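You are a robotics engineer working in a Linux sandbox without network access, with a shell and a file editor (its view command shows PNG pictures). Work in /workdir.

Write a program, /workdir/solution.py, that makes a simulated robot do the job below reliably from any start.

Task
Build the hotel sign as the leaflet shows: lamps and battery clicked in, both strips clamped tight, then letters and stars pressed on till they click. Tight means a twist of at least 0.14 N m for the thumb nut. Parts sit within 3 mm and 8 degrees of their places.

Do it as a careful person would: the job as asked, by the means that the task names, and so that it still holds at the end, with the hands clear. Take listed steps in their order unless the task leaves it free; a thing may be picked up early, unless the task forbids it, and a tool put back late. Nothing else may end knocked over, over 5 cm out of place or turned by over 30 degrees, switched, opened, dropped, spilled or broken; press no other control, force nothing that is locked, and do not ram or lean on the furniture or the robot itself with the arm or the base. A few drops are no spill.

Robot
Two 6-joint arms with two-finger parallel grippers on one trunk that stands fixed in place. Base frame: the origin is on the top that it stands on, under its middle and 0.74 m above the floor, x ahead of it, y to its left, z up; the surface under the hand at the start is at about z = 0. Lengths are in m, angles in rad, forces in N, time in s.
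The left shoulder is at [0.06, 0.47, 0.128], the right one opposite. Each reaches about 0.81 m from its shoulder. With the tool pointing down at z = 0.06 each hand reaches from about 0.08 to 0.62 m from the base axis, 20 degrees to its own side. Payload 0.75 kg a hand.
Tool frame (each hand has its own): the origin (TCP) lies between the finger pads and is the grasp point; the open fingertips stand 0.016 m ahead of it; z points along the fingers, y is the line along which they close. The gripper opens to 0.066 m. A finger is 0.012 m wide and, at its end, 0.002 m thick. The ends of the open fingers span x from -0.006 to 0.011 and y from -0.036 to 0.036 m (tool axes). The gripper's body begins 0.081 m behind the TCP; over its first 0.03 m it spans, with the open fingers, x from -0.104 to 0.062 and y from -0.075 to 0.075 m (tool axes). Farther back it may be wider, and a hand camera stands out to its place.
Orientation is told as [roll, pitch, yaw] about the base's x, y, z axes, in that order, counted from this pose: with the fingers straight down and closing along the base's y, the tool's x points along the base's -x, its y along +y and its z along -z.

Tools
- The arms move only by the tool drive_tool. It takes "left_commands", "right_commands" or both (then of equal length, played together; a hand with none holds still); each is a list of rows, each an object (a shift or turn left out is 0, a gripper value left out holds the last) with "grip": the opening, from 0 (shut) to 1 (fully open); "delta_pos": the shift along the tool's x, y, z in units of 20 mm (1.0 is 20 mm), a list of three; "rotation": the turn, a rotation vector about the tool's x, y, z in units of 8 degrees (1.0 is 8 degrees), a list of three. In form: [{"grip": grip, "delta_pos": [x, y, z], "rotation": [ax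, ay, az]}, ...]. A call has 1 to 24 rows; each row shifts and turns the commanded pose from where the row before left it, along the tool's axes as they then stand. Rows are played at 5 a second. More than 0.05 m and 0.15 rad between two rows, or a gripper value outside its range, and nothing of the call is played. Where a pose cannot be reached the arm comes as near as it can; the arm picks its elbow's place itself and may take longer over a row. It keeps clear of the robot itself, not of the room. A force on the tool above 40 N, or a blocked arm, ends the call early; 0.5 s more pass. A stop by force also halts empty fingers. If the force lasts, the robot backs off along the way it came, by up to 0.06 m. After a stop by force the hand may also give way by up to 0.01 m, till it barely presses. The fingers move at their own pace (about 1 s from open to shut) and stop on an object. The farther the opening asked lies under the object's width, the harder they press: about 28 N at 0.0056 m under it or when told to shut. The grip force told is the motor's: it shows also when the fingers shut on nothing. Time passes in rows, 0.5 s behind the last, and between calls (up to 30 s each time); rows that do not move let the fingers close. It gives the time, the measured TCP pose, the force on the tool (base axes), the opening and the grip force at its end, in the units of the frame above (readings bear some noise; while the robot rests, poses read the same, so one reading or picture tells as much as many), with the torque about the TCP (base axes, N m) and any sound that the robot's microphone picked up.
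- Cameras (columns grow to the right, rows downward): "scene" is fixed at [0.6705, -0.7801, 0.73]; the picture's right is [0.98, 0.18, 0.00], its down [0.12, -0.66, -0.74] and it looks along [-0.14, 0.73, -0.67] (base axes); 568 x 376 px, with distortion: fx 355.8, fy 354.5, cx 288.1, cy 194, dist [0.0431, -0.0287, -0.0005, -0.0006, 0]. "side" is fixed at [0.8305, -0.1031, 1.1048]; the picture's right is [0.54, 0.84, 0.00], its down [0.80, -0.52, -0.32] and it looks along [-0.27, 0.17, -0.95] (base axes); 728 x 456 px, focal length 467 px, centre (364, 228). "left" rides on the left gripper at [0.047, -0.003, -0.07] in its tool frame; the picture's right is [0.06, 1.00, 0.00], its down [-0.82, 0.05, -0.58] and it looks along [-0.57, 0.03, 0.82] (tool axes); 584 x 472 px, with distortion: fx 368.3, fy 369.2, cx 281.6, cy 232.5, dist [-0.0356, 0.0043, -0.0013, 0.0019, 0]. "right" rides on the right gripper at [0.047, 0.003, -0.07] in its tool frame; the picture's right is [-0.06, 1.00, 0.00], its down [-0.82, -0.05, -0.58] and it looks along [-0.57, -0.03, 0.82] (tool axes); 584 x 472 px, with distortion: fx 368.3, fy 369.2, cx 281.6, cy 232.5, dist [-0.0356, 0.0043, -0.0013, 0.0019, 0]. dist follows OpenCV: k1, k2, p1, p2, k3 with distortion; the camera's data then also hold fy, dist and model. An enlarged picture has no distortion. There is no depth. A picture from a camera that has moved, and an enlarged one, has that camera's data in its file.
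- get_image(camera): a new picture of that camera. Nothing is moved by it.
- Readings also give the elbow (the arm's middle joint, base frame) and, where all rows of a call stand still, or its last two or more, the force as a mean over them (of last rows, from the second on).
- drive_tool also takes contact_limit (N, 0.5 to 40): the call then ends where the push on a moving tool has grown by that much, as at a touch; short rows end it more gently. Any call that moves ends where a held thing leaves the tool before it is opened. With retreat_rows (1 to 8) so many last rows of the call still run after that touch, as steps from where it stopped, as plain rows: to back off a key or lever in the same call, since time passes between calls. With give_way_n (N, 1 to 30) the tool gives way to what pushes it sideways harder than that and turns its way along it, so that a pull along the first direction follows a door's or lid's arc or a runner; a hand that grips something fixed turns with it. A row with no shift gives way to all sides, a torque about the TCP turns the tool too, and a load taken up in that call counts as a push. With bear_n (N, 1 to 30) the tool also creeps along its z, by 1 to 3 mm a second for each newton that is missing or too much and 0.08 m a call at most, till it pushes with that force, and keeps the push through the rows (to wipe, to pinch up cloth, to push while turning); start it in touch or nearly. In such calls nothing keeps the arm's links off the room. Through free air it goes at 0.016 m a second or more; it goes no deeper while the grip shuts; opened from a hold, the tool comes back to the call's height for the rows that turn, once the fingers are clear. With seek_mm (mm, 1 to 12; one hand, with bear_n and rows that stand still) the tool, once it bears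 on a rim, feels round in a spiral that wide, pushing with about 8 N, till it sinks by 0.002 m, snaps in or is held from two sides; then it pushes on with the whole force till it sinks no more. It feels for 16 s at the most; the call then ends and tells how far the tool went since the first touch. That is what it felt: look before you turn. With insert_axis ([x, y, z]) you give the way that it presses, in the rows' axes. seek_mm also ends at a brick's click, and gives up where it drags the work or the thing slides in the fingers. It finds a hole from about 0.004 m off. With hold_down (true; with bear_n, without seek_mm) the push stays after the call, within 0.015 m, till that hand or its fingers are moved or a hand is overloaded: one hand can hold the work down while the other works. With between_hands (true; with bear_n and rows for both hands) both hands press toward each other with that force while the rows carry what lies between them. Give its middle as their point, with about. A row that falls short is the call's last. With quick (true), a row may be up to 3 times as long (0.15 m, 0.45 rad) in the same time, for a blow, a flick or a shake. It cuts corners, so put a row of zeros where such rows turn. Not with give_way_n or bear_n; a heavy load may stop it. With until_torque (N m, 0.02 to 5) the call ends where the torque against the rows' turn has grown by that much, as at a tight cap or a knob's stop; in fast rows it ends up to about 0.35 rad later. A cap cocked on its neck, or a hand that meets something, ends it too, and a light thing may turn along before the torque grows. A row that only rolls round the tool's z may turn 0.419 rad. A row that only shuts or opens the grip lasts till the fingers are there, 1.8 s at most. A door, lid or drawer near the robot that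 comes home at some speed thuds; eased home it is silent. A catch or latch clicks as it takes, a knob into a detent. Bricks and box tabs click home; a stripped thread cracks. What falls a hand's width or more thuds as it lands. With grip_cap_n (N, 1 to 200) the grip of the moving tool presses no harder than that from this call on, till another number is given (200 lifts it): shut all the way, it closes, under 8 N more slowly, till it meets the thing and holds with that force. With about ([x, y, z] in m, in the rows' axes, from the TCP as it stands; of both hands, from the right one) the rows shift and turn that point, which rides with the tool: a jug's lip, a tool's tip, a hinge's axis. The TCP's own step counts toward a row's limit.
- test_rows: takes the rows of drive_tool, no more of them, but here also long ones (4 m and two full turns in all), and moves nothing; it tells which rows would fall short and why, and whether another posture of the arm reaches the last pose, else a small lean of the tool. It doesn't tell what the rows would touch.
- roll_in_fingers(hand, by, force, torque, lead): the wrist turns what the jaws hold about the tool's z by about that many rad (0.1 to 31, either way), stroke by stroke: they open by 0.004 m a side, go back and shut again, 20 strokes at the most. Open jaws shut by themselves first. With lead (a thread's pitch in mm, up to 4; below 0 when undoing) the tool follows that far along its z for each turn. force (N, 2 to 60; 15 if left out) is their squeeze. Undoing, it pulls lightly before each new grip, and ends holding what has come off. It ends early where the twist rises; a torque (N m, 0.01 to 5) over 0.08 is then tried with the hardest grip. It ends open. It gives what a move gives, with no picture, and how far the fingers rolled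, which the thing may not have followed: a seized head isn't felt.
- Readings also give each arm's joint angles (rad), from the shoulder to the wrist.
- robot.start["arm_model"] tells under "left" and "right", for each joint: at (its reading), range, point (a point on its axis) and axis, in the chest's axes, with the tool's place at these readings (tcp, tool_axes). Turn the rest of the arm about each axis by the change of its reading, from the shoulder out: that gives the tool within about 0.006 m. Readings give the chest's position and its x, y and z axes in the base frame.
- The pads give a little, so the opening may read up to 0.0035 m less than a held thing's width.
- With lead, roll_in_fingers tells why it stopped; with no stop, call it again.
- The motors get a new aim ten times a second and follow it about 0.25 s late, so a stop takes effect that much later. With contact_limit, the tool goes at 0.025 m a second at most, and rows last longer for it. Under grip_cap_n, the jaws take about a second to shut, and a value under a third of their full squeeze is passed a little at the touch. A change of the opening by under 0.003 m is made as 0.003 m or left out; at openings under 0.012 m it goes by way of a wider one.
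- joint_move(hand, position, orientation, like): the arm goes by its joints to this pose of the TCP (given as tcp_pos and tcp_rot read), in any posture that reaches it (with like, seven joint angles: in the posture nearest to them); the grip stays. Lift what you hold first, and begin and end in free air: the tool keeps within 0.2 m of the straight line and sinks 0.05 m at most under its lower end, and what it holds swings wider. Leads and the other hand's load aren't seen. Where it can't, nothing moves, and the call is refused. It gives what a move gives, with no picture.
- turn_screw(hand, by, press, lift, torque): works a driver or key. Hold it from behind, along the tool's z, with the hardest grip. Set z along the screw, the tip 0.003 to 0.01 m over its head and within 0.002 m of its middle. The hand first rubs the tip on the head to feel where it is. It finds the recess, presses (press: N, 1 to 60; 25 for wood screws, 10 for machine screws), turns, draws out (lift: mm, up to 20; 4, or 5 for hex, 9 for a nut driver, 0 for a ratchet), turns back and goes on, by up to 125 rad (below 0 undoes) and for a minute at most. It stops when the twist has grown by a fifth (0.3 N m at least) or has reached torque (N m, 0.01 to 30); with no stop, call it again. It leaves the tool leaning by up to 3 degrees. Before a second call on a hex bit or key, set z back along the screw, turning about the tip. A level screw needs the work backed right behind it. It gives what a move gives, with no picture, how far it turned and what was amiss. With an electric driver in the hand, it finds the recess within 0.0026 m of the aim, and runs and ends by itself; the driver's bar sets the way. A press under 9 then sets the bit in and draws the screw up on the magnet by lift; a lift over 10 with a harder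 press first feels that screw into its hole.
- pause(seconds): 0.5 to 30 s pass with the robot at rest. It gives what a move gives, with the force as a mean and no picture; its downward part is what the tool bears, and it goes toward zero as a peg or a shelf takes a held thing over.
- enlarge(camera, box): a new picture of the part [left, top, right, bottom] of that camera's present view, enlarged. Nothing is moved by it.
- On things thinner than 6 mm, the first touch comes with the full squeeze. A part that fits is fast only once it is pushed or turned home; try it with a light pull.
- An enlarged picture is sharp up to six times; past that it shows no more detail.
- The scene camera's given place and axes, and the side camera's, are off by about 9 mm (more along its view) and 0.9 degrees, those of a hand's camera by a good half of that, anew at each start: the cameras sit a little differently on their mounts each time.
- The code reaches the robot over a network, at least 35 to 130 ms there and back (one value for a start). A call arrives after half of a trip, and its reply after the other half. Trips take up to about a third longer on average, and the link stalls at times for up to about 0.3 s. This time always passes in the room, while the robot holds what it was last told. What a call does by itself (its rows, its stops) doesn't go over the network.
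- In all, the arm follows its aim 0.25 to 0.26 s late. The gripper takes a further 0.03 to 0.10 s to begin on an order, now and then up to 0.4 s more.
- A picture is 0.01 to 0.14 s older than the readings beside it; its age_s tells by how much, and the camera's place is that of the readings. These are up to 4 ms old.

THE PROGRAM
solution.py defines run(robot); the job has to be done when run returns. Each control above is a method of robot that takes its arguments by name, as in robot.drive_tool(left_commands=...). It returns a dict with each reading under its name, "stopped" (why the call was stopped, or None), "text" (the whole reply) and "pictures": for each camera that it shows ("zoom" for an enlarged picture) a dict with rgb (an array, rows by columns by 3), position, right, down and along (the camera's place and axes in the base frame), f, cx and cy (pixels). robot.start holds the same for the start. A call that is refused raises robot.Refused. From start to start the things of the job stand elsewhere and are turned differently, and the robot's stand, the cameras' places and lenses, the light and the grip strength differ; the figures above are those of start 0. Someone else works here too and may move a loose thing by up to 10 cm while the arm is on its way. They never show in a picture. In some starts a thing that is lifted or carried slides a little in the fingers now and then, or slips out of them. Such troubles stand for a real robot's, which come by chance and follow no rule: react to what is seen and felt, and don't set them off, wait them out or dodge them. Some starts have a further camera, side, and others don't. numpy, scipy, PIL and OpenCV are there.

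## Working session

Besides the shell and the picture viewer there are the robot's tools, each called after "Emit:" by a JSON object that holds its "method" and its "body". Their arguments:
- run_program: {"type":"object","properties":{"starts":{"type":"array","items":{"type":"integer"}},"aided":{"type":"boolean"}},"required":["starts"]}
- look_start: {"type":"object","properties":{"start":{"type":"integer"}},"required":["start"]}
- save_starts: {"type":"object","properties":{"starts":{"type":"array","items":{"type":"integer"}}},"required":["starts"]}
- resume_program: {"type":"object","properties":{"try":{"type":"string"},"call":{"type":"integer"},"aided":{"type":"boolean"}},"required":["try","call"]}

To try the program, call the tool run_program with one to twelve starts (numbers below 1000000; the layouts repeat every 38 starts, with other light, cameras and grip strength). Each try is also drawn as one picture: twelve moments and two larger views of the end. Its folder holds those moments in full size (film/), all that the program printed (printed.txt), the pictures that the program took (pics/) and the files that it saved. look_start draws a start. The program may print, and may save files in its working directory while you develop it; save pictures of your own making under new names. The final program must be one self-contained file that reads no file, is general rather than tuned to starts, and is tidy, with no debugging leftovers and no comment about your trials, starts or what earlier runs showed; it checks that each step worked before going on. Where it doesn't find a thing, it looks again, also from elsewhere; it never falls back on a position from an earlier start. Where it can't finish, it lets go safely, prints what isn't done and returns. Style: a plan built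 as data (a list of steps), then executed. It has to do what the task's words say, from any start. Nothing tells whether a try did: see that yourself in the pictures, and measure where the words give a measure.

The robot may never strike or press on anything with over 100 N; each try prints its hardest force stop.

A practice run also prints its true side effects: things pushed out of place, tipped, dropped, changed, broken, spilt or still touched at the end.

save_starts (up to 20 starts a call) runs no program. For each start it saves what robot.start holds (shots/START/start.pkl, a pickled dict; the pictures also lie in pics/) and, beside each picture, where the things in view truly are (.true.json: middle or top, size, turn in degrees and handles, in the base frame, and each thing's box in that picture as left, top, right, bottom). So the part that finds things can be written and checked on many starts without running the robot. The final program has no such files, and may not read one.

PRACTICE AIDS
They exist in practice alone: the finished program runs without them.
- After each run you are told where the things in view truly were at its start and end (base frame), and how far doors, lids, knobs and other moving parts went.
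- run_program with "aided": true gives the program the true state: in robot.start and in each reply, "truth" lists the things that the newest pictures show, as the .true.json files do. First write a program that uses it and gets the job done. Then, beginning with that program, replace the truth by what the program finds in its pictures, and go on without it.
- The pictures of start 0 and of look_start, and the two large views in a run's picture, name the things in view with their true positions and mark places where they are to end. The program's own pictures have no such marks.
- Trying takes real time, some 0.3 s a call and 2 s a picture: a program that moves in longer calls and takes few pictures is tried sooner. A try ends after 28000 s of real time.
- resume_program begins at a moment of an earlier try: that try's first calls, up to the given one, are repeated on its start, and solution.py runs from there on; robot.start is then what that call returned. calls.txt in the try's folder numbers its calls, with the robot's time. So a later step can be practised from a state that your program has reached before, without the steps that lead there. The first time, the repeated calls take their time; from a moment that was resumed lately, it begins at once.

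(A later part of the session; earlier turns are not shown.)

View /workdir/runs/035_start53/film.png

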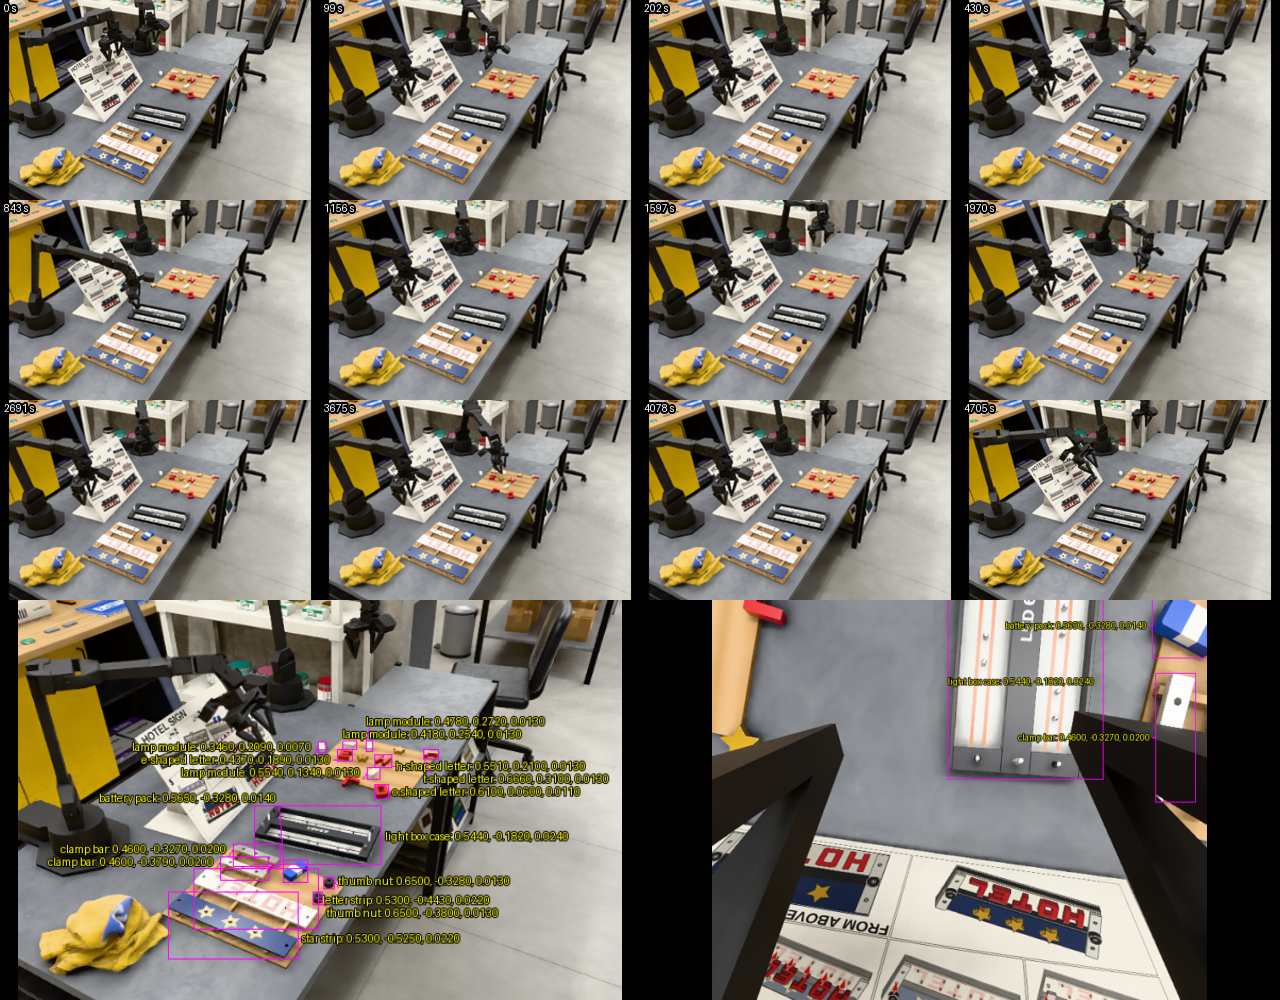

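```bash
cd /workdir && cat src/f_world.py; cat dev.py
```

```text
# ---------------------------------------------------------------- what stands where

AREA = (0.10, 0.80, -0.72, 0.68)
COUNT = {"case": 1, "leaflet": 1, "board": 2, "star strip": 1, "letter strip": 1, "bar": 2,
         "battery": 1, "nut": 2, "lamp": 4, **dict.fromkeys("HOTEL", 1), "star": 3}
SYMMETRY = {"board": 2, "bar": 2, "battery": 2, "lamp": 2, "H": 2, "O": 2, "star": 5, "nut": 6}
LOOKALIKES = {"case": ((0, math.pi),), "star strip": ((0, math.pi), (0.06, 0), (-0.06, 0))}
FURNITURE = ("case", "leaflet", "board")
MARGINS = (1, 2, 4, 7, 11, 14)
LEVEL = spread((3, 3, 1.5), (0.7, 0.7, 4))
TOPPLED = 60 * DEG


def leaning(x, y, yaw):
    """The frame of the leaflet with the middle of its lower edge at x, y."""
    return flat(x, y, 3 * MM, yaw) @ frame(rz(TURN / 4) @ rx(60 * DEG))


def level(T, z=None):
    return flat(*T[:2, 3], T[2, 3] if z is None else z, yaw_of(T))


def grounded(shape, T):
    """Poses of a shape, raised or lowered till its lowest point is at height 0."""
    return shifted(T, -apply(T, shape.point)[..., 2:].min(-2) * UP)


def stances_of(kind, fold=1):
    """The turns in which a part stands firmly on its side, its top facing along -y; of those that
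    are alike by this fold of symmetry, only one."""
    shape, angles = SHAPES[kind], {}
    middle = np.argwhere(shape.height > 0).mean(0)[::-1] * shape.CELL + shape.corner
    for a, b, out in shape.sides(cv2.convexHull(shape.solids[0][0].astype(np.float32))[:, 0]):
        if min((middle - a) @ unit(b - a), (b - middle) @ unit(b - a)) > 3 * MM:
            angle = math.atan2(-out[0], -out[1])
            angles[round(angle / DEG) % (360 // fold)] = angle
    return rx(TURN / 4) @ rz(np.array(list(angles.values())))


def lies_of(kind):
    """How a thing may be turned after a fall."""
    fold = SYMMETRY.get(kind, 1)
    if kind == "nut":
        return [rx(TURN / 4)]
    rolls = np.array((40,) if kind in SOCKETS else (40, 90) if kind == "bar" else (25, 48)) * DEG
    rolls = np.r_[rolls, -rolls] if fold % 2 else rolls
    lies = [*rx(rolls), *ry(rolls), *([*stances_of(kind, fold), DOWN] if kind in SOCKETS else [])]
    return [lie for lie in lies if np.ptp(SHAPES[kind].point @ lie[2]) < 0.056]


class Thing:
    def __init__(self, kind, pose):
        self.kind, self.pose, self.origin, self.shape, self.misses = kind, pose, pose, HANDLED[kind], 0

    @property
    def middle(self):
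        return apply(self.pose, UP * self.shape.top / 2)

    def hull(self, view):
        return cv2.convexHull(view.pixels(self.shape.point, self.pose).astype(np.float32))


class Relief:
    """The height of everything on the table, on a grid of 1 mm, widened by each of the margins."""

    STEP = 0.25 * MM

    def __init__(self, things):
        self.corner = np.array(AREA[::2])
        size = np.round((np.array(AREA[1::2]) - self.corner) / MM).astype(int)
        height = np.zeros(size[::-1], np.float32)
        for thing in things:
            T, shape = thing.pose, thing.shape
            if tilt_of(T) < 5 * DEG:
                M = np.c_[T[:2, :2] * shape.CELL, T[:2, :2] @ shape.corner + T[:2, 3] - self.corner] / MM
                layer = cv2.warpAffine(shape.height, M, tuple(size), flags=cv2.INTER_NEAREST, borderValue=-1)
                np.maximum(height, layer + np.float32(T[2, 3]), out=height)
            elif thing.kind != "leaflet":
                P = apply(T, shape.point)
                hull = cv2.convexHull(np.round((P[:, :2] - self.corner) / MM).astype(np.int32))
                np.maximum(height, cv2.fillConvexPoly(np.zeros_like(height), hull, P[:, 2].max()), out=height)
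        height = cv2.convertScaleAbs(height, alpha=1 / self.STEP)
        self.maps = np.array([height] + [cv2.dilate(height, disc(r)) for r in MARGINS])
        self.leaflets = [inv(t.pose) for t in things if t.kind == "leaflet"]

    def height(self, P, margin=-1):
        j, i = np.moveaxis(np.round((P[..., :2] - self.corner) / MM).astype(int), -1, 0)
        return self.STEP * self.maps[margin + 1, i.clip(0, self.maps.shape[1] - 1), j.clip(0, self.maps.shape[2] - 1)]

    def from_leaflet(self, P):
        gap = np.full(P.shape[:-1], np.inf)
        for T in self.leaflets:
            local = apply(T, P)
            gap = np.minimum(gap, np.linalg.norm(local - local.clip((-0.21, 0, -0.01), (0.21, 0.297, 0)), axis=-1))
        return gap

    def gaps(self, hand, T, opening):
        """How far the gripper stays above the table's things, with three margins, and how far
        gripper and arm stay from the leaflet."""
        points, finger, margin = GRIPPER
        P = apply(T, points) + finger * (T[:, :3, 1] * np.reshape(opening, (-1, 1)) / 2)[:, None]
        bottom = P[..., 2] - np.take(MARGINS, margin) * 0.4 * MM
        over = [(bottom - self.height(P, np.minimum(margin + k, 5))).min(-1) for k in range(3)]
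        middles, radii = hand.spheres(hand.ik(T))
        beside = np.minimum(self.from_leaflet(P).min(-1) - 5 * MM, (self.from_leaflet(middles) - radii).min(-1))
        return over, beside

    def cost(self, hand, T, opening, wary=6 * MM):
        """How awkward each of these poses of the tool is; infinite where it can't be taken."""
        shape = T.shape[:-2]
        T, opening = T.reshape(-1, 4, 4), np.broadcast_to(opening, shape).ravel()
        cost = hand.strain(T)
        reached = np.flatnonzero(np.isfinite(cost))
        for part in (reached[i:i + 300] for i in range(0, len(reached), 300)):
            over, beside = self.gaps(hand, T[part], opening[part])
            extra = 0.5 * (over[1] < -MM) + 0.3 * (over[2] < -MM) + 40 * np.maximum(wary + 0.015 - beside, 0)
            cost[part] += np.where((over[0] < -MM) | (beside < wary), np.inf, extra)
        return cost.reshape(shape)


class World:
    def __init__(self):
        self.things, self.built, self.reliefs = [], [], {}

    def of(self, kind):
        return [t for t in self.things if t.kind == kind]

    def build(self, built):
        """Note which parts are on the case, each with its seat."""
        self.built, shape = built, case_shape()
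        for kind, seat in built:
            shape.add(SHAPES[kind], seat, round(seat[1, 3] / MM / ROW) * (kind not in ("lamp", "battery")))
            for part, x in BORNE.get(kind, ()):
                for pin in np.add(SOCKETS[part], (x, seat[1, 3] / MM)):
                    shape.solid(ring(*pin, 4 if part == "star" else 2.5), RIM + STRIP + 7)
        self.of("case")[0].shape = shape.done()

    def mark_tray(self):
        """The board that the strips lie on has rails."""
        for board in self.of("board"):
            for strip in self.of("star strip"):
                x, y, _ = apply(inv(board.pose), strip.pose[:3, 3])
                if abs(x) < 0.15 and abs(y) < 0.125 and board.shape is not TRAY:
                    board.shape, board.pose = TRAY, board.pose @ flat(0, 0, 0, math.pi * (y > 0))

    def relief(self, *without):
        things = [t for t in self.things if t not in without]
        key = tuple((t.shape, t.pose.round(3).tobytes()) for t in things)
        relief = self.reliefs.pop(key, None) or Relief(things)
        self.reliefs = dict(list(self.reliefs.items())[-3:] + [(key, relief)])
        return relief

    def ground(self):
        return self.relief(*(t for t in self.things if t.kind not in FURNITURE))

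    def floor(self, kind, T):
        """The height at which a thing of this kind comes to lie at T."""
        if kind in FURNITURE:
            return 0.0
        P = apply(T, SHAPES[kind].point)
        return float(np.percentile(self.ground().height(P if kind in RAILED else (P + 3 * T[:3, 3]) / 4), 97))

    def settle(self, view, kind, T, cov):
        """Fit a loose thing that is near T as one that lies level, or else tilted or on its side."""
        shape = SHAPES[kind]
        if kind == "leaflet":
            return view.track(shape, T, cov + spread(2, 1))
        pivot, eye = flat(0, 0, -shape.top), view.camera[:3, 3]
        ray = apply(T, UP * shape.top / 2) + UP * shape.top / 2 - eye
        flip = FLIPS[kind] if kind in FLIPS and T[2, 2] < -0.85 else np.eye(4)
        rest = level(T @ flip)
        for _ in range(2):
            z = self.floor(kind, rest)
            rest = flat(*(eye + ray * (z + shape.top - eye[2]) / ray[2])[:2], z, yaw_of(rest))
        fit = view.track(shape, rest @ flip, carry(cov + carry(LEVEL, pivot), flip), 2)
        tilted = tilt_of(T) > 5 * DEG
        if kind in FURNITURE or not 0.25 * (not tilted) <= fit.support < (0.75 if kind in RAILED[:2] else 0.9):
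            return fit
        others, tilting = [], spread((2, 2, 3), (*np.minimum(0.6 / shape.high[::-1], 12), 4))
        if tilt_of(T) > TOPPLED:
            others.append(view.track(shape, T, carry(cov + LEVEL, inv(level(T)) @ T), 3))
        else:
            if tilted or fit.support < 0.7 or self.uneven(kind, fit.pose):
                others += [view.track(shape, S, cov + carry(tilting, pivot), 3) for S in [fit.pose] + [T] * tilted]
            for k in (-1, 1) * (kind in ("lamp", "battery")):
                roll = frame(rx(k * TURN / 4), (0, k * shape.top / 2, shape.high[1]))
                others.append(view.track(shape, level(fit.pose, z) @ roll, carry(cov + LEVEL + spread(2, 0), roll), 3))
        others = [f for f in others
                  if f.evidence > 1.15 * fit.evidence and tilt_of(f.pose) > 5 * DEG and f.pose[2, 3] > -5 * MM]
        return max(others, key=lambda f: f.support + 0.04 * f.pose[:3, 2] @ T[:3, 2], default=fit)

    def uneven(self, kind, T):
        """Whether there is an edge or another thing here that a thing could be propped on."""
        size = norm(SHAPES[kind].high)
        others = (t for t in self.things if t.kind not in FURNITURE)
        beside = any(0.012 < norm(t.pose[:2, 3] - T[:2, 3]) < size + min(norm(t.shape.high), 0.03) for t in others)
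        return beside or np.ptp(self.ground().height(apply(T, SHAPES[kind].point * 1.4))) > 2 * MM

    def guesses(self, view, kind, shape=None, fallen=False):
        """Places in a picture where a thing of this kind may be, each with a score."""
        shape = shape or SHAPES[kind]
        if kind == "leaflet":
            plans = (Plan(view, leaning(x, 0, a * DEG), (-0.6, 0.6, -0.15, 0.4), 4 * MM)
                     for x, a in zip(*every((0.26, 0.29, 0.32, 0.35, 0.38), (-14, 0, 14))))
            found = [g for plan in plans for g in plan.search(shape, 0, np.arange(-9, 10, 3) * DEG, 1, 100)]
            return [(s, leaning(*(T[:3, 3] - T[:3, 1] * (T[2, 3] - 3 * MM) / T[2, 1])[:2], yaw_of(T) - TURN / 4))
                    for s, T in sorted(found, key=lambda g: -g[0])[:3]]
        radius, span = norm(shape.high - shape.low) / 2, TURN / (1 if fallen else SYMMETRY.get(kind, 1))
        cell, points = (1.5 * MM, 50) if radius < 0.1 else (4 * MM, 110)
        yaws = np.linspace(0, span, math.ceil(span * radius / (2.5 * cell)), endpoint=False)
        if fallen:
            return [g for z in (13 * MM, 36 * MM) for lie in lies_of(kind)
                    for g in view.plan(z, AREA, cell).search(shape, lie[2, 2] * shape.top / 2, yaws, 2, points, lie)]
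        z, height = {"case": (14 * MM, 14 * MM), "board": (6 * MM, 6 * MM)}.get(kind, (19 * MM, shape.top))
        return view.plan(z, AREA, cell).search(shape, height, yaws, 8, points)

    def find(self, views, wanted, doubt=spread(0, 0), anywhere=False):
        """Look in these pictures for so many more things of each kind, and note them. What may lie
        anywhere may have fallen, also onto the case."""
        guesses, kinds = [], [kind for kind in wanted if wanted[kind] > 0]
        for view in views:
            view.seeming = self.lookalikes(view, kinds) if anywhere else []
            guesses += [(score, kind, fallen, view, T) for kind in kinds for fallen in range(1 + anywhere)
                        for score, T in self.guesses(view, kind, fallen=fallen)
                        if score > 0.3 and not self.taken(view, kind, T, anywhere)]
            view.plans.clear()
        fits, tried = [], Counter()
        for score, kind, fallen, view, T in sorted(guesses, key=lambda g: -g[0]):
            if tried[kind, fallen] < 4 + 3 * wanted[kind]:
                tried[kind, fallen] += 1
                fit = self.settle(view, kind, T, doubt + fallen * spread(4, 2))
                for x, yaw in () if fallen and fit.support < 0.55 else LOOKALIKES.get(kind, ()):
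                    other = self.settle(view, kind, fit.pose @ flat(x, 0, 0, yaw), doubt)
                    fit = other if other.support > fit.support and other.evidence > 0.7 * fit.evidence else fit
                whole = fit.share > 0.3 if kind in FURNITURE else fit.share > 0.6 and not self.sunk(kind, fit.pose)
                if fit.support > 0.6 and whole:
                    fits.append((fit.support * min(fit.share, 1) ** 0.35 * fit.evidence ** 0.15, kind, view, fit))
        wanted, found = dict(wanted), []
        for _, kind, view, fit in sorted(fits, key=lambda f: -f[0]):
            if wanted[kind] > 0 and not self.taken(view, kind, fit.pose, anywhere):
                wanted[kind] -= 1
                found.append(Thing(kind, fit.pose))
                self.things.append(found[-1])
        return found

    def verify(self, views, thing):
        """Correct the pose of a loose thing from a picture, or forget the thing if it doesn't show there."""
        for view in views:
            fit = self.settle(view, thing.kind, thing.pose, spread((4, 4, 2.5), (0.5, 0.5, 2)))
            if fit.support > 0.55 and fit.share > 0.2:
                thing.pose = self.facing(view, thing.kind, fit)
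                return True
        self.things.remove(thing)
        return False

    @staticmethod
    def facing(view, kind, fit):
        """The pose of a fit or the same turned upside down, as the sockets that show or don't show tell."""
        T = fit.pose
        rising = T[:3, 2] @ unit(view.camera[:3, 3] - T[:3, 3])
        if kind not in SOCKETS or abs(rising) < 0.45:
            return T
        turned = view.track(SHAPES[kind], T @ FLIPS[kind], spread(3, 5))
        under, over = (turned, fit) if rising > 0 else (fit, turned)
        radii = (1.5, 6.5) if kind == "star" else (0.9, 3.8)
        P = np.array([[ring(x, y, radius) for radius in radii] for x, y in SOCKETS[kind]]) * MM
        uv = view.pixels(P @ np.eye(2, 3), under.pose)
        uv = uv[view.usable(uv).all((1, 2))]
        if not len(uv):
            return T
        hole, face = view.sample(uv).max(-1).swapaxes(0, 1)
        darkness = np.median(hole, 1) / np.maximum(np.percentile(face, 20, 1), 1)
        likely = under.support > over.support + 0.1 and darkness.min() < 0.85
        return (under if darkness.max() < (0.96 if likely else 0.85) else over).pose

    def stood(self, thing, R):
        """The pose of a thing that stands where it is, but turned like this."""
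        T = grounded(thing.shape, frame(R, thing.middle - R[:, 2] * thing.shape.top / 2))
        return shifted(T, UP * self.floor(thing.kind, T))

    def drop(self, thing):
        """Note that a thing that was let go has fallen onto the side that was nearest to level."""
        R = thing.pose[:3, :3]
        ups = np.vstack([UP, -UP, stances_of(thing.kind)[:, 2]])
        up = ups[np.argmax(ups @ R[2])]
        for _ in range(2):
            R = rexp(np.cross(R @ up, UP)) @ R
        thing.pose = self.stood(thing, R)

    def doubtful(self, view):
        """The loose things that a picture should show but doesn't."""
        shown = [t for t in self.things if t.kind not in ("case", "leaflet") and view.looks_down_on(t.middle)
                 and view.usable(view.pixels(t.shape.point, t.pose)).mean() > (0.4 if t.kind == "board" else 0.8)]
        return [t for t in shown if self.settle(view, t.kind, t.pose, spread(2, 2)).support < 0.55]

    def sunk(self, kind, T):
        """Whether a thing at T would be inside the table, the case or a part that is built in."""
        shape = SHAPES[kind]
        P = apply(T, shape.point - 2 * MM * (shape.face + shape.other))
        return T[2, 3] < -8 * MM or np.mean(self.ground().height(P) - P[:, 2] > 4 * MM) > 0.4

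    def lookalikes(self, view, kinds):
        """What seem to be loose things of these kinds on the case: those that are built in, and bare prints."""
        case = self.of("case")[0]
        things = [Thing(kind, case.pose @ seat) for kind, seat in self.built if kind in kinds]
        prints = [(kind, seat @ flat(x * MM, 0, STRIP * MM)) for base, seat in self.built
                  for kind, x in BORNE.get(base, ()) if kind in kinds]
        seen = prints and view.track(case.shape, case.pose, spread((3, 3, 1), (0.5, 0.5, 1)))
        for kind, place in prints:
            fit = view.fit(PRINTS[kind], seen.pose @ place, spread((0.8, 0.8, 0.3), (0.2, 0.2, 0.5)), (3, 2))
            if seen.support < 0.5 or fit.share < 0.7 or fit.support > 0.72:
                things.append(Thing(kind, case.pose @ above(place, -SHAPES[kind].top)))
        return things

    def taken(self, view, kind, T, anywhere):
        """Whether something known already shows where this thing would be, or the room behind the table."""
        uv = tuple(view.pixels(UP * SHAPES[kind].top, T))
        if kind in ("case", "leaflet"):
            return False
        if kind == "board":
            return any(norm(t.pose[:3, 3] - T[:3, 3]) < 0.25 for t in self.things if t.kind in ("board", "case"))
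        others = [t for t in self.things if t.kind != "board" and not (anywhere and t.kind == "case")]
        others += [t for t in view.seeming if t.kind == kind]
        covered = any(cv2.pointPolygonTest(t.hull(view), uv, True) > -4 for t in others)
        return covered or not view.looks_down_on(T[:3, 3])
import pickle, glob, sys, time, json
_ns=globals()
for _f in sorted(glob.glob('/workdir/src/[a-m]_*.py')): exec(compile(open(_f).read(),_f,'exec'),_ns)
from mont import mont
def draw(v,items,scale=2,crop=None):
    im=cv2.resize(np.clip(v.rgb,0,255).astype(np.uint8)[:,:,::-1],None,fx=scale,fy=scale,interpolation=cv2.INTER_CUBIC)
    m=cv2.resize(v.free,None,fx=scale,fy=scale,interpolation=cv2.INTER_NEAREST)
    cs,_=cv2.findContours(m,cv2.RETR_LIST,cv2.CHAIN_APPROX_SIMPLE); cv2.drawContours(im,cs,-1,(255,120,0),1)
    for shape,T in items:
        _,uv,n,col,w,J=v.edges(shape,T)
        if not len(uv): continue
        gap,clear=v.match(uv,n,col,2)
        for p,g,c in zip(uv,gap,clear):
            x,y=((p+0.5)*scale-0.5).round().astype(int)
            cv2.rectangle(im,(x,y),(x+(scale>1),y+(scale>1)),(0,255,0) if abs(g)<1 and c>0.4 else (255,0,255),-1)
    if crop is not None:
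        x,y,r=[int(k*scale) for k in crop]; im=cv2.copyMakeBorder(im,r,r,r,r,0); x=np.clip(x,0,im.shape[1]-2*r); y=np.clip(y,0,im.shape[0]-2*r); im=im[y:y+2*r,x:x+2*r].copy()
    return im
def rectify(v,T,z,xr,yr,res,grid=10):
    xs=np.arange(xr[0],xr[1],res); ys=np.arange(yr[1],yr[0],-res); X,Y=np.meshgrid(xs,ys)
    uv=v.pixels(np.stack([X,Y,0*X+z],-1)*MM,T).astype(np.float32)
    im=np.clip(cv2.remap(v.rgb,uv,None,cv2.INTER_CUBIC),0,255).astype(np.uint8)[:,:,::-1].copy()
    if grid:
      for x in np.arange(np.ceil(xr[0]/grid)*grid,xr[1],grid):
        for y in np.arange(np.ceil(yr[0]/grid)*grid,yr[1],grid):
            cv2.drawMarker(im,(int(round((x-xr[0])/res)),int(round((yr[1]-y)/res))),(0,200,0) if abs(x)>1e-6 and abs(y)>1e-6 else (255,0,255),cv2.MARKER_CROSS,5,1)
    return im
def pk(f): return pickle.load(open(f,'rb'))
np.set_printoptions(precision=2,suppress=True,linewidth=160)
def six(d): return np.r_[d[:3]/MM,d[3:]/DEG]
def loadv(f):
    d=pk(f); v=View.__new__(View); v.rgb=(cv2.imdecode(d['png'],1)[:,:,::-1]+0.5 if 'png' in d else d['rgb']).astype(np.float32); v.f,v.c,v.free,v.camera=d['f'],d['c'],cv2.imdecode(d['free'],0) if 'png' in d else d['free'],d['camera']; v.built=d.get('built'); v.size=np.array(v.rgb.shape[1::-1]); v.plans={}; v.seeming=[]; return v,d['poses']
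class FakeRobot:
    def __init__(s,n): s.start=pk(f'/workdir/shots/{n}/start.pkl')
def restore(run,k):
    import __main__
    for n in ('Thing','Shape','Hand'): setattr(__main__,n,globals()[n])
    class U(pickle.Unpickler):
        def find_class(s,m,n): return globals()[n] if n in('Thing','Shape','Hand') else super().find_class(m,n)
    st=U(open(f'/workdir/runs/{run}/step{k:02d}.pkl','rb')).load(); b=Builder.__new__(Builder); b.robot=None; b.world=World(); b.scene=np.zeros(3); b.failed=[]; b.trying=[]; b.deeper=Counter(); b.expected=st['expected']
    for k,T,tr,m in st['things']:
        t=Thing(k,T); t.misses=m; b.world.things.append(t)
        if tr: t.shape=TRAY
    b.world.build(st['built']); hs=[]
    for d in st['hands']:
        h=Hand.__new__(Hand); h.__dict__.update(d); h.reply=dict(stopped=None); hs.append(h)
    b.hands=b.left,b.right=tuple(hs); c=b.calibration=Calibration(b.hands); c.state[:]=st['cal'][0]; c.doubt=st['cal'][1]; c.known=True
    b.ease={h:Ease(h,b.world.of('leaflet')) for h in b.hands}; return b
def p4(T): return np.r_[T[:3,3]/MM,yaw_of(T)/DEG,tilt_of(T)/DEG].round(1)
```

```bash
cd /workdir && cat src/e_hand.py
```

```text
# ---------------------------------------------------------------- arms

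OPEN, CLEAR = 66 * MM, 0.075
JOINTS = [0, 1, 3, 4, 5, 6]
LOW = np.array([-3.0, -1.0, 0.16, -3.0, 0.25, -3.0])
HIGH = np.array([3.0, 1.39, 2.5, 3.0, 2.17, 3.0])
STRETCHED = 0.52  # With the elbow straighter than this, small steps up or down come out as leaps.
STIFFNESS, FRICTION = np.array([80.0, 230, 400, 25, 100, 8]), 8.0
CREEP = np.array([[0, 0, -4.7, 0, 0.5, 0], [0, 0, 6.1, 2.2, 3.5, 2.8], [0, 0, -1.3, -1.0, -0.9, -1.2]]) * 0.001
SLACK = np.array([[-2, -45, -10, -2, -4, -3], [2, -6, 2, 2, 4, 3]]) * 0.001


def tool_at(tip, yaw, lean=0.0):
    """The tool's frame with the fingertips at tip; a lean above 0 swings the camera overhead."""
    R = rz(yaw) @ DOWN @ ry(lean)
    return frame(R, np.asarray(tip, float) - R @ TIP)


def above(T, height):
    """The tool drawn back from T: straight up at first, then along its fingers."""
    return shifted(T, UP * height - max(height - 0.03, 0) * T[..., :3, 2] * (1, 1, 0))


def hovering(T, point):
    """The tool drawn back from T to the height for travelling, with this point still in its camera's view."""
    T = above(T, CLEAR)
    ahead, way = max(apply(inv(T), point)[0] - 0.01, 0), T[:3, 0] * (1, 1, 0)
    return shifted(T, ahead * way / (way @ way))


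def gripper_points():
    """Points on the shut gripper, the finger that each rides on, and the margin that it stands for."""
    rows = []
    for z in (15.5, 11, 6, 0, -7, -15, -25, -38, -52, -66):
        back = 15.5 - z
        for x in np.linspace(-1.1 - 0.34 * back, 9.2 + 0.2 * back, 3):
            rows += [(x, k * (2.2 + 0.39 * back), z, k, (back > 12) + 2 * (back > 35)) for k in (-1, 1)]
    rows += [(x, 0, 15.5, k, 0) for x in (-1.1, 9.2) for k in (-1, 1)]
    rows += [(x, y, -81, 0, 4) for x in np.linspace(-104, 62, 8) for y in np.linspace(-75, 75, 7)]
    rows += [(x, y, -58, 0, 3) for x in (40, 52, 64) for y in (-22, -8, 8, 22)]
    rows = np.array(rows)
    return rows[:, :3] * MM, rows[:, 3:4], rows[:, 4].astype(int)


GRIPPER = gripper_points()


class Hand:
    """An arm. q is what its joints read, aim what they were told, and error what has to be
    added to q to give the tool's true pose; lag is how far they stay behind going down and up."""

    def __init__(self, robot, name):
        self.robot, self.name = robot, name
        model, picture = robot.start["arm_model"][name], robot.start["pictures"][name]
        point, chest = np.array(model["point"]), UP * robot.start["chest position"][2]
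        self.shoulder = point[1] + chest
        self.links = norm(point[3] - point[1]), norm(point[5] - point[3]), norm(model["tcp"] - point[5])
        q = self.ik(frame(np.array(model["tool_axes"]).T, model["tcp"] + chest))
        self.zero = q - np.array(model["at"])[JOINTS] * self.signs(q, model)
        self.sign = self.signs(q, model)
        self.heard = ""
        self.read(robot.start)
        self.aim, self.way, self.synced = self.q.copy(), np.zeros(6), False
        self.lag = SLACK.copy()
        self.error, self.side = np.zeros(6), np.sign(self.shoulder[1])
        self.load, self.hold, self.held, self.support, self.parked = None, None, 0.0, 0.0, False
        self.mount = self.find_mount(picture)

    def signs(self, q, model):
        axes = self.jacobian(q)[3:].T @ self.fk(q)[:3, :3].T
        return np.sign((axes * np.array(model["axis"])[JOINTS]).sum(1))

    def find_mount(self, picture):
        """The camera's true place on the gripper, from where the fingers show in its picture."""
        told = inv(self.tcp) @ View.told(picture)
        view = View(picture, told)
        view.rgb = 16 * np.sqrt(np.maximum(view.rgb, 0))
        fit = view.track(finger_shape(self.width / MM), np.eye(4), carry(spread(6, 0.35), inv(told)))
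        return inv(fit.pose) @ told

    def read(self, reply):
        name = self.name
        self.reply = reply
        turn = Rotation.from_euler("xyz", reply[name + "_tcp_rot"]).as_matrix()
        self.tcp = frame(turn @ DOWN, reply[name + "_tcp_pos"])
        self.q = self.zero + self.sign * np.array(reply[name + "_joint angles"])[JOINTS]
        self.width = reply[name + "_width"]
        self.force = np.array(reply.get(name + "_mean force", reply[name + "_force"]))
        self.torque = reply[name + "_moment"][2]
        self.heard += reply.get("heard", "")

    # kinematics

    def ik(self, T, bent=0.0):
        a, b, c = self.links
        x, y, z = np.moveaxis(T[..., :3, 3] - c * T[..., :3, 2] - self.shoulder, -1, 0)
        waist, out = np.arctan2(y, x), np.hypot(x, y)
        elbow = np.arccos(np.clip((out ** 2 + z ** 2 - a * a - b * b) / (2 * a * b), -1, math.cos(bent)))
        shoulder = np.arctan2(out, z) - np.arctan2(b * np.sin(elbow), a + b * np.cos(elbow))
        M = ry(-shoulder - elbow) @ rz(-waist) @ T[..., :3, :3]
        return stack(waist, shoulder, elbow, np.arctan2(M[..., 1, 2], M[..., 0, 2]),
                     np.arccos(np.clip(M[..., 2, 2], -1, 1)), np.arctan2(M[..., 2, 1], -M[..., 2, 0]))

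    def fk(self, q):
        a, b, c = self.links
        q = np.moveaxis(q, -1, 0)
        upper = rz(q[0]) @ ry(q[1])
        fore = upper @ ry(q[2])
        R = fore @ rz(q[3]) @ ry(q[4]) @ rz(q[5])
        return frame(R, self.shoulder + a * upper[..., 2] + b * fore[..., 2] + c * R[..., 2])

    def spheres(self, q):
        """Middles and radii of spheres that enclose the arm's links."""
        upper = rz(q[..., 0]) @ ry(q[..., 1])
        elbow = self.shoulder + self.links[0] * upper[..., 2]
        knee = self.shoulder + 0.3 * (upper @ ry(-math.atan2(0.06, 0.3)))[..., 2]
        wrist = elbow + self.links[1] * (upper @ ry(q[..., 2]))[..., 2]
        tool = self.fk(q)
        chain = ((self.shoulder, knee, np.linspace(0.4, 1, 11), 0.034), (knee, elbow, (0.5, 1), 0.05),
                 (elbow, wrist, (0.08, 0.16), 0.045), (elbow, wrist, np.linspace(0.25, 1, 10), 0.036),
                 (wrist, tool[..., :3, 3], (0.15, 0.3, 0.45), 0.04))
        middles = [a + t * (b - a) for a, b, steps, _ in chain for t in steps]
        return np.stack(middles, -2), np.array([r for _, _, steps, r in chain for _ in steps])

    def jacobian(self, q):
        T = self.fk(q)
        return np.array([offset(T, moved) / 1e-5 for moved in self.fk(q + 1e-5 * np.eye(6))]).T

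    def joints_for(self, T):
        return np.clip(self.ik(T, LOW[2] + self.error[2]) - self.error, LOW, HIGH)

    def strain(self, T):
        """How badly a pose suits the arm: 0 at ease, about 1 nearly stretched, infinite out of reach."""
        exact = self.ik(T)
        q = exact - self.error
        room = np.minimum(np.minimum(q - LOW, HIGH - q).min(-1), exact[..., 2] - 0.15)
        cost = 3 * np.maximum(0.9 - exact[..., 2], 0) ** 2 + 6 * np.maximum(STRETCHED - exact[..., 2], 0)
        return np.where(room > 0, cost + 8 * np.maximum(0.12 - room, 0), np.inf)

    @property
    def pose(self):
        return self.fk(self.q + self.error)

    @property
    def tip(self):
        return apply(self.pose, TIP)

    # moving

    def jump(self, q):
        """Go by the joints; this also sets anew what they were told. Left to itself, the arm may take
        a roundabout way when the wrist has far to roll, so then it is led."""
        if abs(q[5] - self.aim[5]) > 2.8 and self.play([q])["stopped"]:
            return self.reply
        T, way = self.fk(q), np.where(q == self.aim, self.way, np.sign(q - self.aim))
        reading = np.zeros(7)
        reading[JOINTS] = (q - self.zero) * self.sign
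        turn = Rotation.from_matrix(T[:3, :3] @ DOWN).as_euler("xyz")
        try:
            self.read(self.robot.joint_move(hand=self.name, position=T[:3, 3].tolist(),
                                            orientation=turn.tolist(), like=reading.tolist()))
        except self.robot.Refused:
            return self.play([q])
        self.aim, self.way, self.synced = q.copy(), way, not self.reply["stopped"]
        return self.reply

    def play(self, aims, grip=None, **options):
        """Send the joints through these aims, in as many rows as that takes."""
        rows, last = [], self.aim
        for aim in aims:
            most = 0.4 if np.array_equal(aim[:5], last[:5]) else 0.13
            for count in range(1, 200):
                poses = self.fk(np.linspace(last, aim, count + 1))
                steps = np.array(list(map(offset, poses, poses[1:])))
                if (np.linalg.norm(steps.reshape(-1, 2, 3), axis=2) < (0.04, most)).all() \
                        and np.abs(aim - last).max() < 0.4 * count:
                    break
            for step in steps:
                step = (step / np.repeat([0.02, 8 * DEG], 3)).round(6).tolist()
                rows.append({"delta_pos": step[:3], "rotation": step[3:]})
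                if grip is not None:
                    rows[-1]["grip"] = float(np.clip(grip / OPEN, 0, 1))
            self.way = np.where(np.abs(aim - last) > 0.0005, np.sign(aim - last), self.way)
            last = aim
        self.aim = np.array(last)
        for i in range(0, len(rows), 24):
            self.read(self.robot.drive_tool(**{self.name + "_commands": rows[i:i + 24]}, **options))
            if self.reply["stopped"]:
                self.aim, self.synced = self.q + self.lag.mean(0), False
                break
        return self.reply

    def glide(self, *poses, step=0.03, grip=None):
        """Move the tool along straight lines through these poses, making up for the joints' friction."""
        before, path = self.q, [self.q]
        for start, end in zip((self.pose,) + poses, poses):
            d = offset(start, end)
            count = math.ceil(max(norm(d[:3]) / step, norm(d[3:]) / 0.1) - 1e-6)
            path += [self.joints_for(start @ nudge(d * (i + 1) / count)) for i in range(count)]
        aims, lag = [], self.aim - self.q
        for a, b in zip(path, path[1:]):
            lag = np.where(np.abs(b - a) * len(path) < 0.001, lag, np.where(b > a, self.lag[1], self.lag[0]))
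            aims.append(b + lag)
        self.play(aims, grip)
        moved = self.q[1] - before[1]
        if self.synced and abs(moved) > 0.003 and moved * (path[-1] - path[-2])[1] > 0:
            way = int(moved > 0)
            self.lag[way, 1] += 0.5 * np.clip(self.aim[1] - self.q[1] - self.lag[way, 1], -0.008, 0.008)

    def levers(self, point):
        """How each joint shifts a point that rides with the tool, and turns the tool (base axes)."""
        J, T = self.jacobian(self.q + self.error), self.pose
        turn = T[:3, :3] @ J[3:]
        return np.vstack([T[:3, :3] @ J[:3] - skew(point - T[:3, 3]) @ turn, turn])

    def inch(self, point, shift, turn=0.0):
        """Shift a point that rides with the tool and turn the tool about the upright, by the wrist and,
        for height, the elbow: waist and shoulder stick too much for small steps, so they are left at rest."""
        ways = [0, 1, 2, 5] if abs(shift[2]) > 2 * MM else [0, 1, 5]
        step, lag = np.zeros(6), self.aim - self.q
        step[-len(ways):] = np.linalg.solve(self.levers(point)[ways, -len(ways):], np.r_[shift, 0, 0, turn][ways])
        creep = CREEP[0] + CREEP[1] * np.sign(step) + CREEP[2] * self.way + 0.37 * lag
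        lag = np.where(np.abs(step) > 0.001, creep, lag)
        aim = self.q + step + np.r_[self.lag.mean(0)[:2], lag[2:]]
        return self.play([aim, aim])

    def sink(self, point, depth):
        """Lower a point that rides with the tool by the shoulder alone; so it keeps to one arc, whatever it meets."""
        step, aims = -depth / self.levers(point)[2, 1], np.tile(self.aim, (3, 1))
        aims[:, 1] = self.q[1] + self.lag[int(step > 0), 1] + (0, step, step)
        return self.play(aims)

    def rub(self, wrist):
        """Send the wrist's first two joints through these angles while the shoulder bears down lightly."""
        aims = np.tile(self.aim, (len(wrist), 1))
        aims[:, 1], aims[:, 3:5] = self.q[1] + self.lag[1, 1] + 0.009, wrist
        return self.play(aims)

    def bear(self, point, force, turn):
        """Tell the joints what it takes to meet this force at a point that rides with the tool, and to turn
        the tool about that point. A part of the force goes into the big joints' friction and spares the wrist."""
        J, share = self.levers(point), np.repeat([1, max(1 - FRICTION / norm(force), 0)], 3)
        aim = self.q + self.lag.mean(0) + np.linalg.solve(J, np.r_[0, 0, 0, turn]) - J[:3].T @ force * share / STIFFNESS
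        count = math.ceil(norm(offset(self.fk(self.aim), self.fk(aim))[:3]) / 0.01)
        return self.play(list(np.linspace(self.aim, aim, count + 1)[1:]) + [aim] * 3)

    def roll(self, angle, point, **options):
        """Turn the last joint to this angle; the wrist keeps this point of the tool in its place."""
        aims = np.tile(self.aim, (2 + int(abs(angle - self.aim[5]) / 0.125), 1))
        aims[:, 5] = np.linspace(self.aim[5], angle, len(aims))
        swing = apply(self.fk(aims), [point])[:, 0] - apply(self.fk(self.aim), point)
        aims[:, 3:5] -= np.linalg.solve(self.levers(apply(self.pose, point))[:2, 3:5], swing.T[:2]).T
        return self.play(list(aims[1:]) + [aims[-1]] * 2, **options)

    def grip(self, opening):
        self.play([self.aim], opening)

    def spread(self):
        if self.width < OPEN - 4 * MM:
            self.grip(OPEN)

    def look(self):
        reply = self.robot.get_image(camera=self.name)
        self.heard += reply.get("heard", "")
        view = View(reply["pictures"][self.name], self.pose @ self.mount)
        front, back, heel, ridge = np.array(FINGER) + (0, self.width / MM / 2, 0)
        outline = np.array([ridge + (ridge - front) * 0.6, front, back, heel + (heel - back) * 0.5])
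        for k in (-1, 1):
            uv, side = view.pixels(outline * (MM, k * MM, MM), self.pose), view.c[0] + k * 2000
            cv2.fillPoly(view.free, [np.round(np.vstack([uv, (side, 2000), (side, uv[0, 1])])).astype(np.int32)], 0)
        view.free = cv2.erode(view.free, np.ones((5, 5)))
        return view


class Calibration:
    """Learns the errors of both arms' joints from their views of the case, which lies level."""

    def __init__(self, hands):
        self.state, self.doubt, self.known = np.zeros(15), np.zeros((15, 15)), False
        self.part = {hand: slice(6 * i, 6 * i + 6) for i, hand in enumerate(hands)}
        self.last = {hand: hand.q for hand in hands}
        for hand, own in self.part.items():
            hand.error = self.state[own]
            J = hand.jacobian(hand.ik(tool_at((0.42, 0.55 * hand.shoulder[1], 0.05), 0)))[:3]
            self.doubt[own, own] = np.linalg.inv(np.eye(6) / (3 * DEG) ** 2 + J.T @ J / (6 * MM) ** 2)

    def learn(self, hand, view, fit, moved):
        """Take in one fit of the case, set the view's camera right and return the case's pose."""
        seen, own = inv(view.camera) @ fit.pose, self.part[hand]
        self.doubt[own, own] += np.eye(6) * (0.0008 + 0.004 * norm(hand.q - self.last[hand])) ** 2
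        self.doubt[12:, 12:] += np.diag(moved * np.array([MM, MM, DEG / 3])) ** 2
        self.last[hand], noise = hand.q, 6 * fit.cov + spread(0.3, 0.15)

        def miss(x):
            return offset(hand.fk(hand.q + x[own]) @ hand.mount @ seen, flat(x[12], x[13], 0, x[14]))

        for fresh in (not self.known, True):
            start, doubt = self.state.copy(), self.doubt.copy()
            if fresh:
                start[12:], doubt[12:], doubt[:, 12:] = np.r_[fit.pose[:2, 3], yaw_of(fit.pose)], 0, 0
                doubt[12:, 12:] = np.diag([0.1, 0.1, 1.0]) ** 2
            x = start
            for _ in range(3):
                r = miss(x)
                H = np.array([(miss(x + 1e-5 * e) - r) / 1e-5 for e in np.eye(15)]).T
                r = r + H @ (start - x)
                S = np.linalg.inv(H @ doubt @ H.T + noise)
                x = start - doubt @ H.T @ S @ r
            if r @ S @ r < 25:
                self.state[:], self.doubt, self.known = x, doubt - doubt @ H.T @ S @ H @ doubt, True
                break
        view.camera = hand.pose @ hand.mount
        return view.camera @ seen

    def unsure(self, hand, T):
        """Covariance of the pose T of a thing at rest as this hand's camera will find it."""
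        J, own = hand.jacobian(hand.q + hand.error), self.part[hand]
        return carry(J @ self.doubt[own, own] @ J.T, inv(hand.pose) @ T)
```

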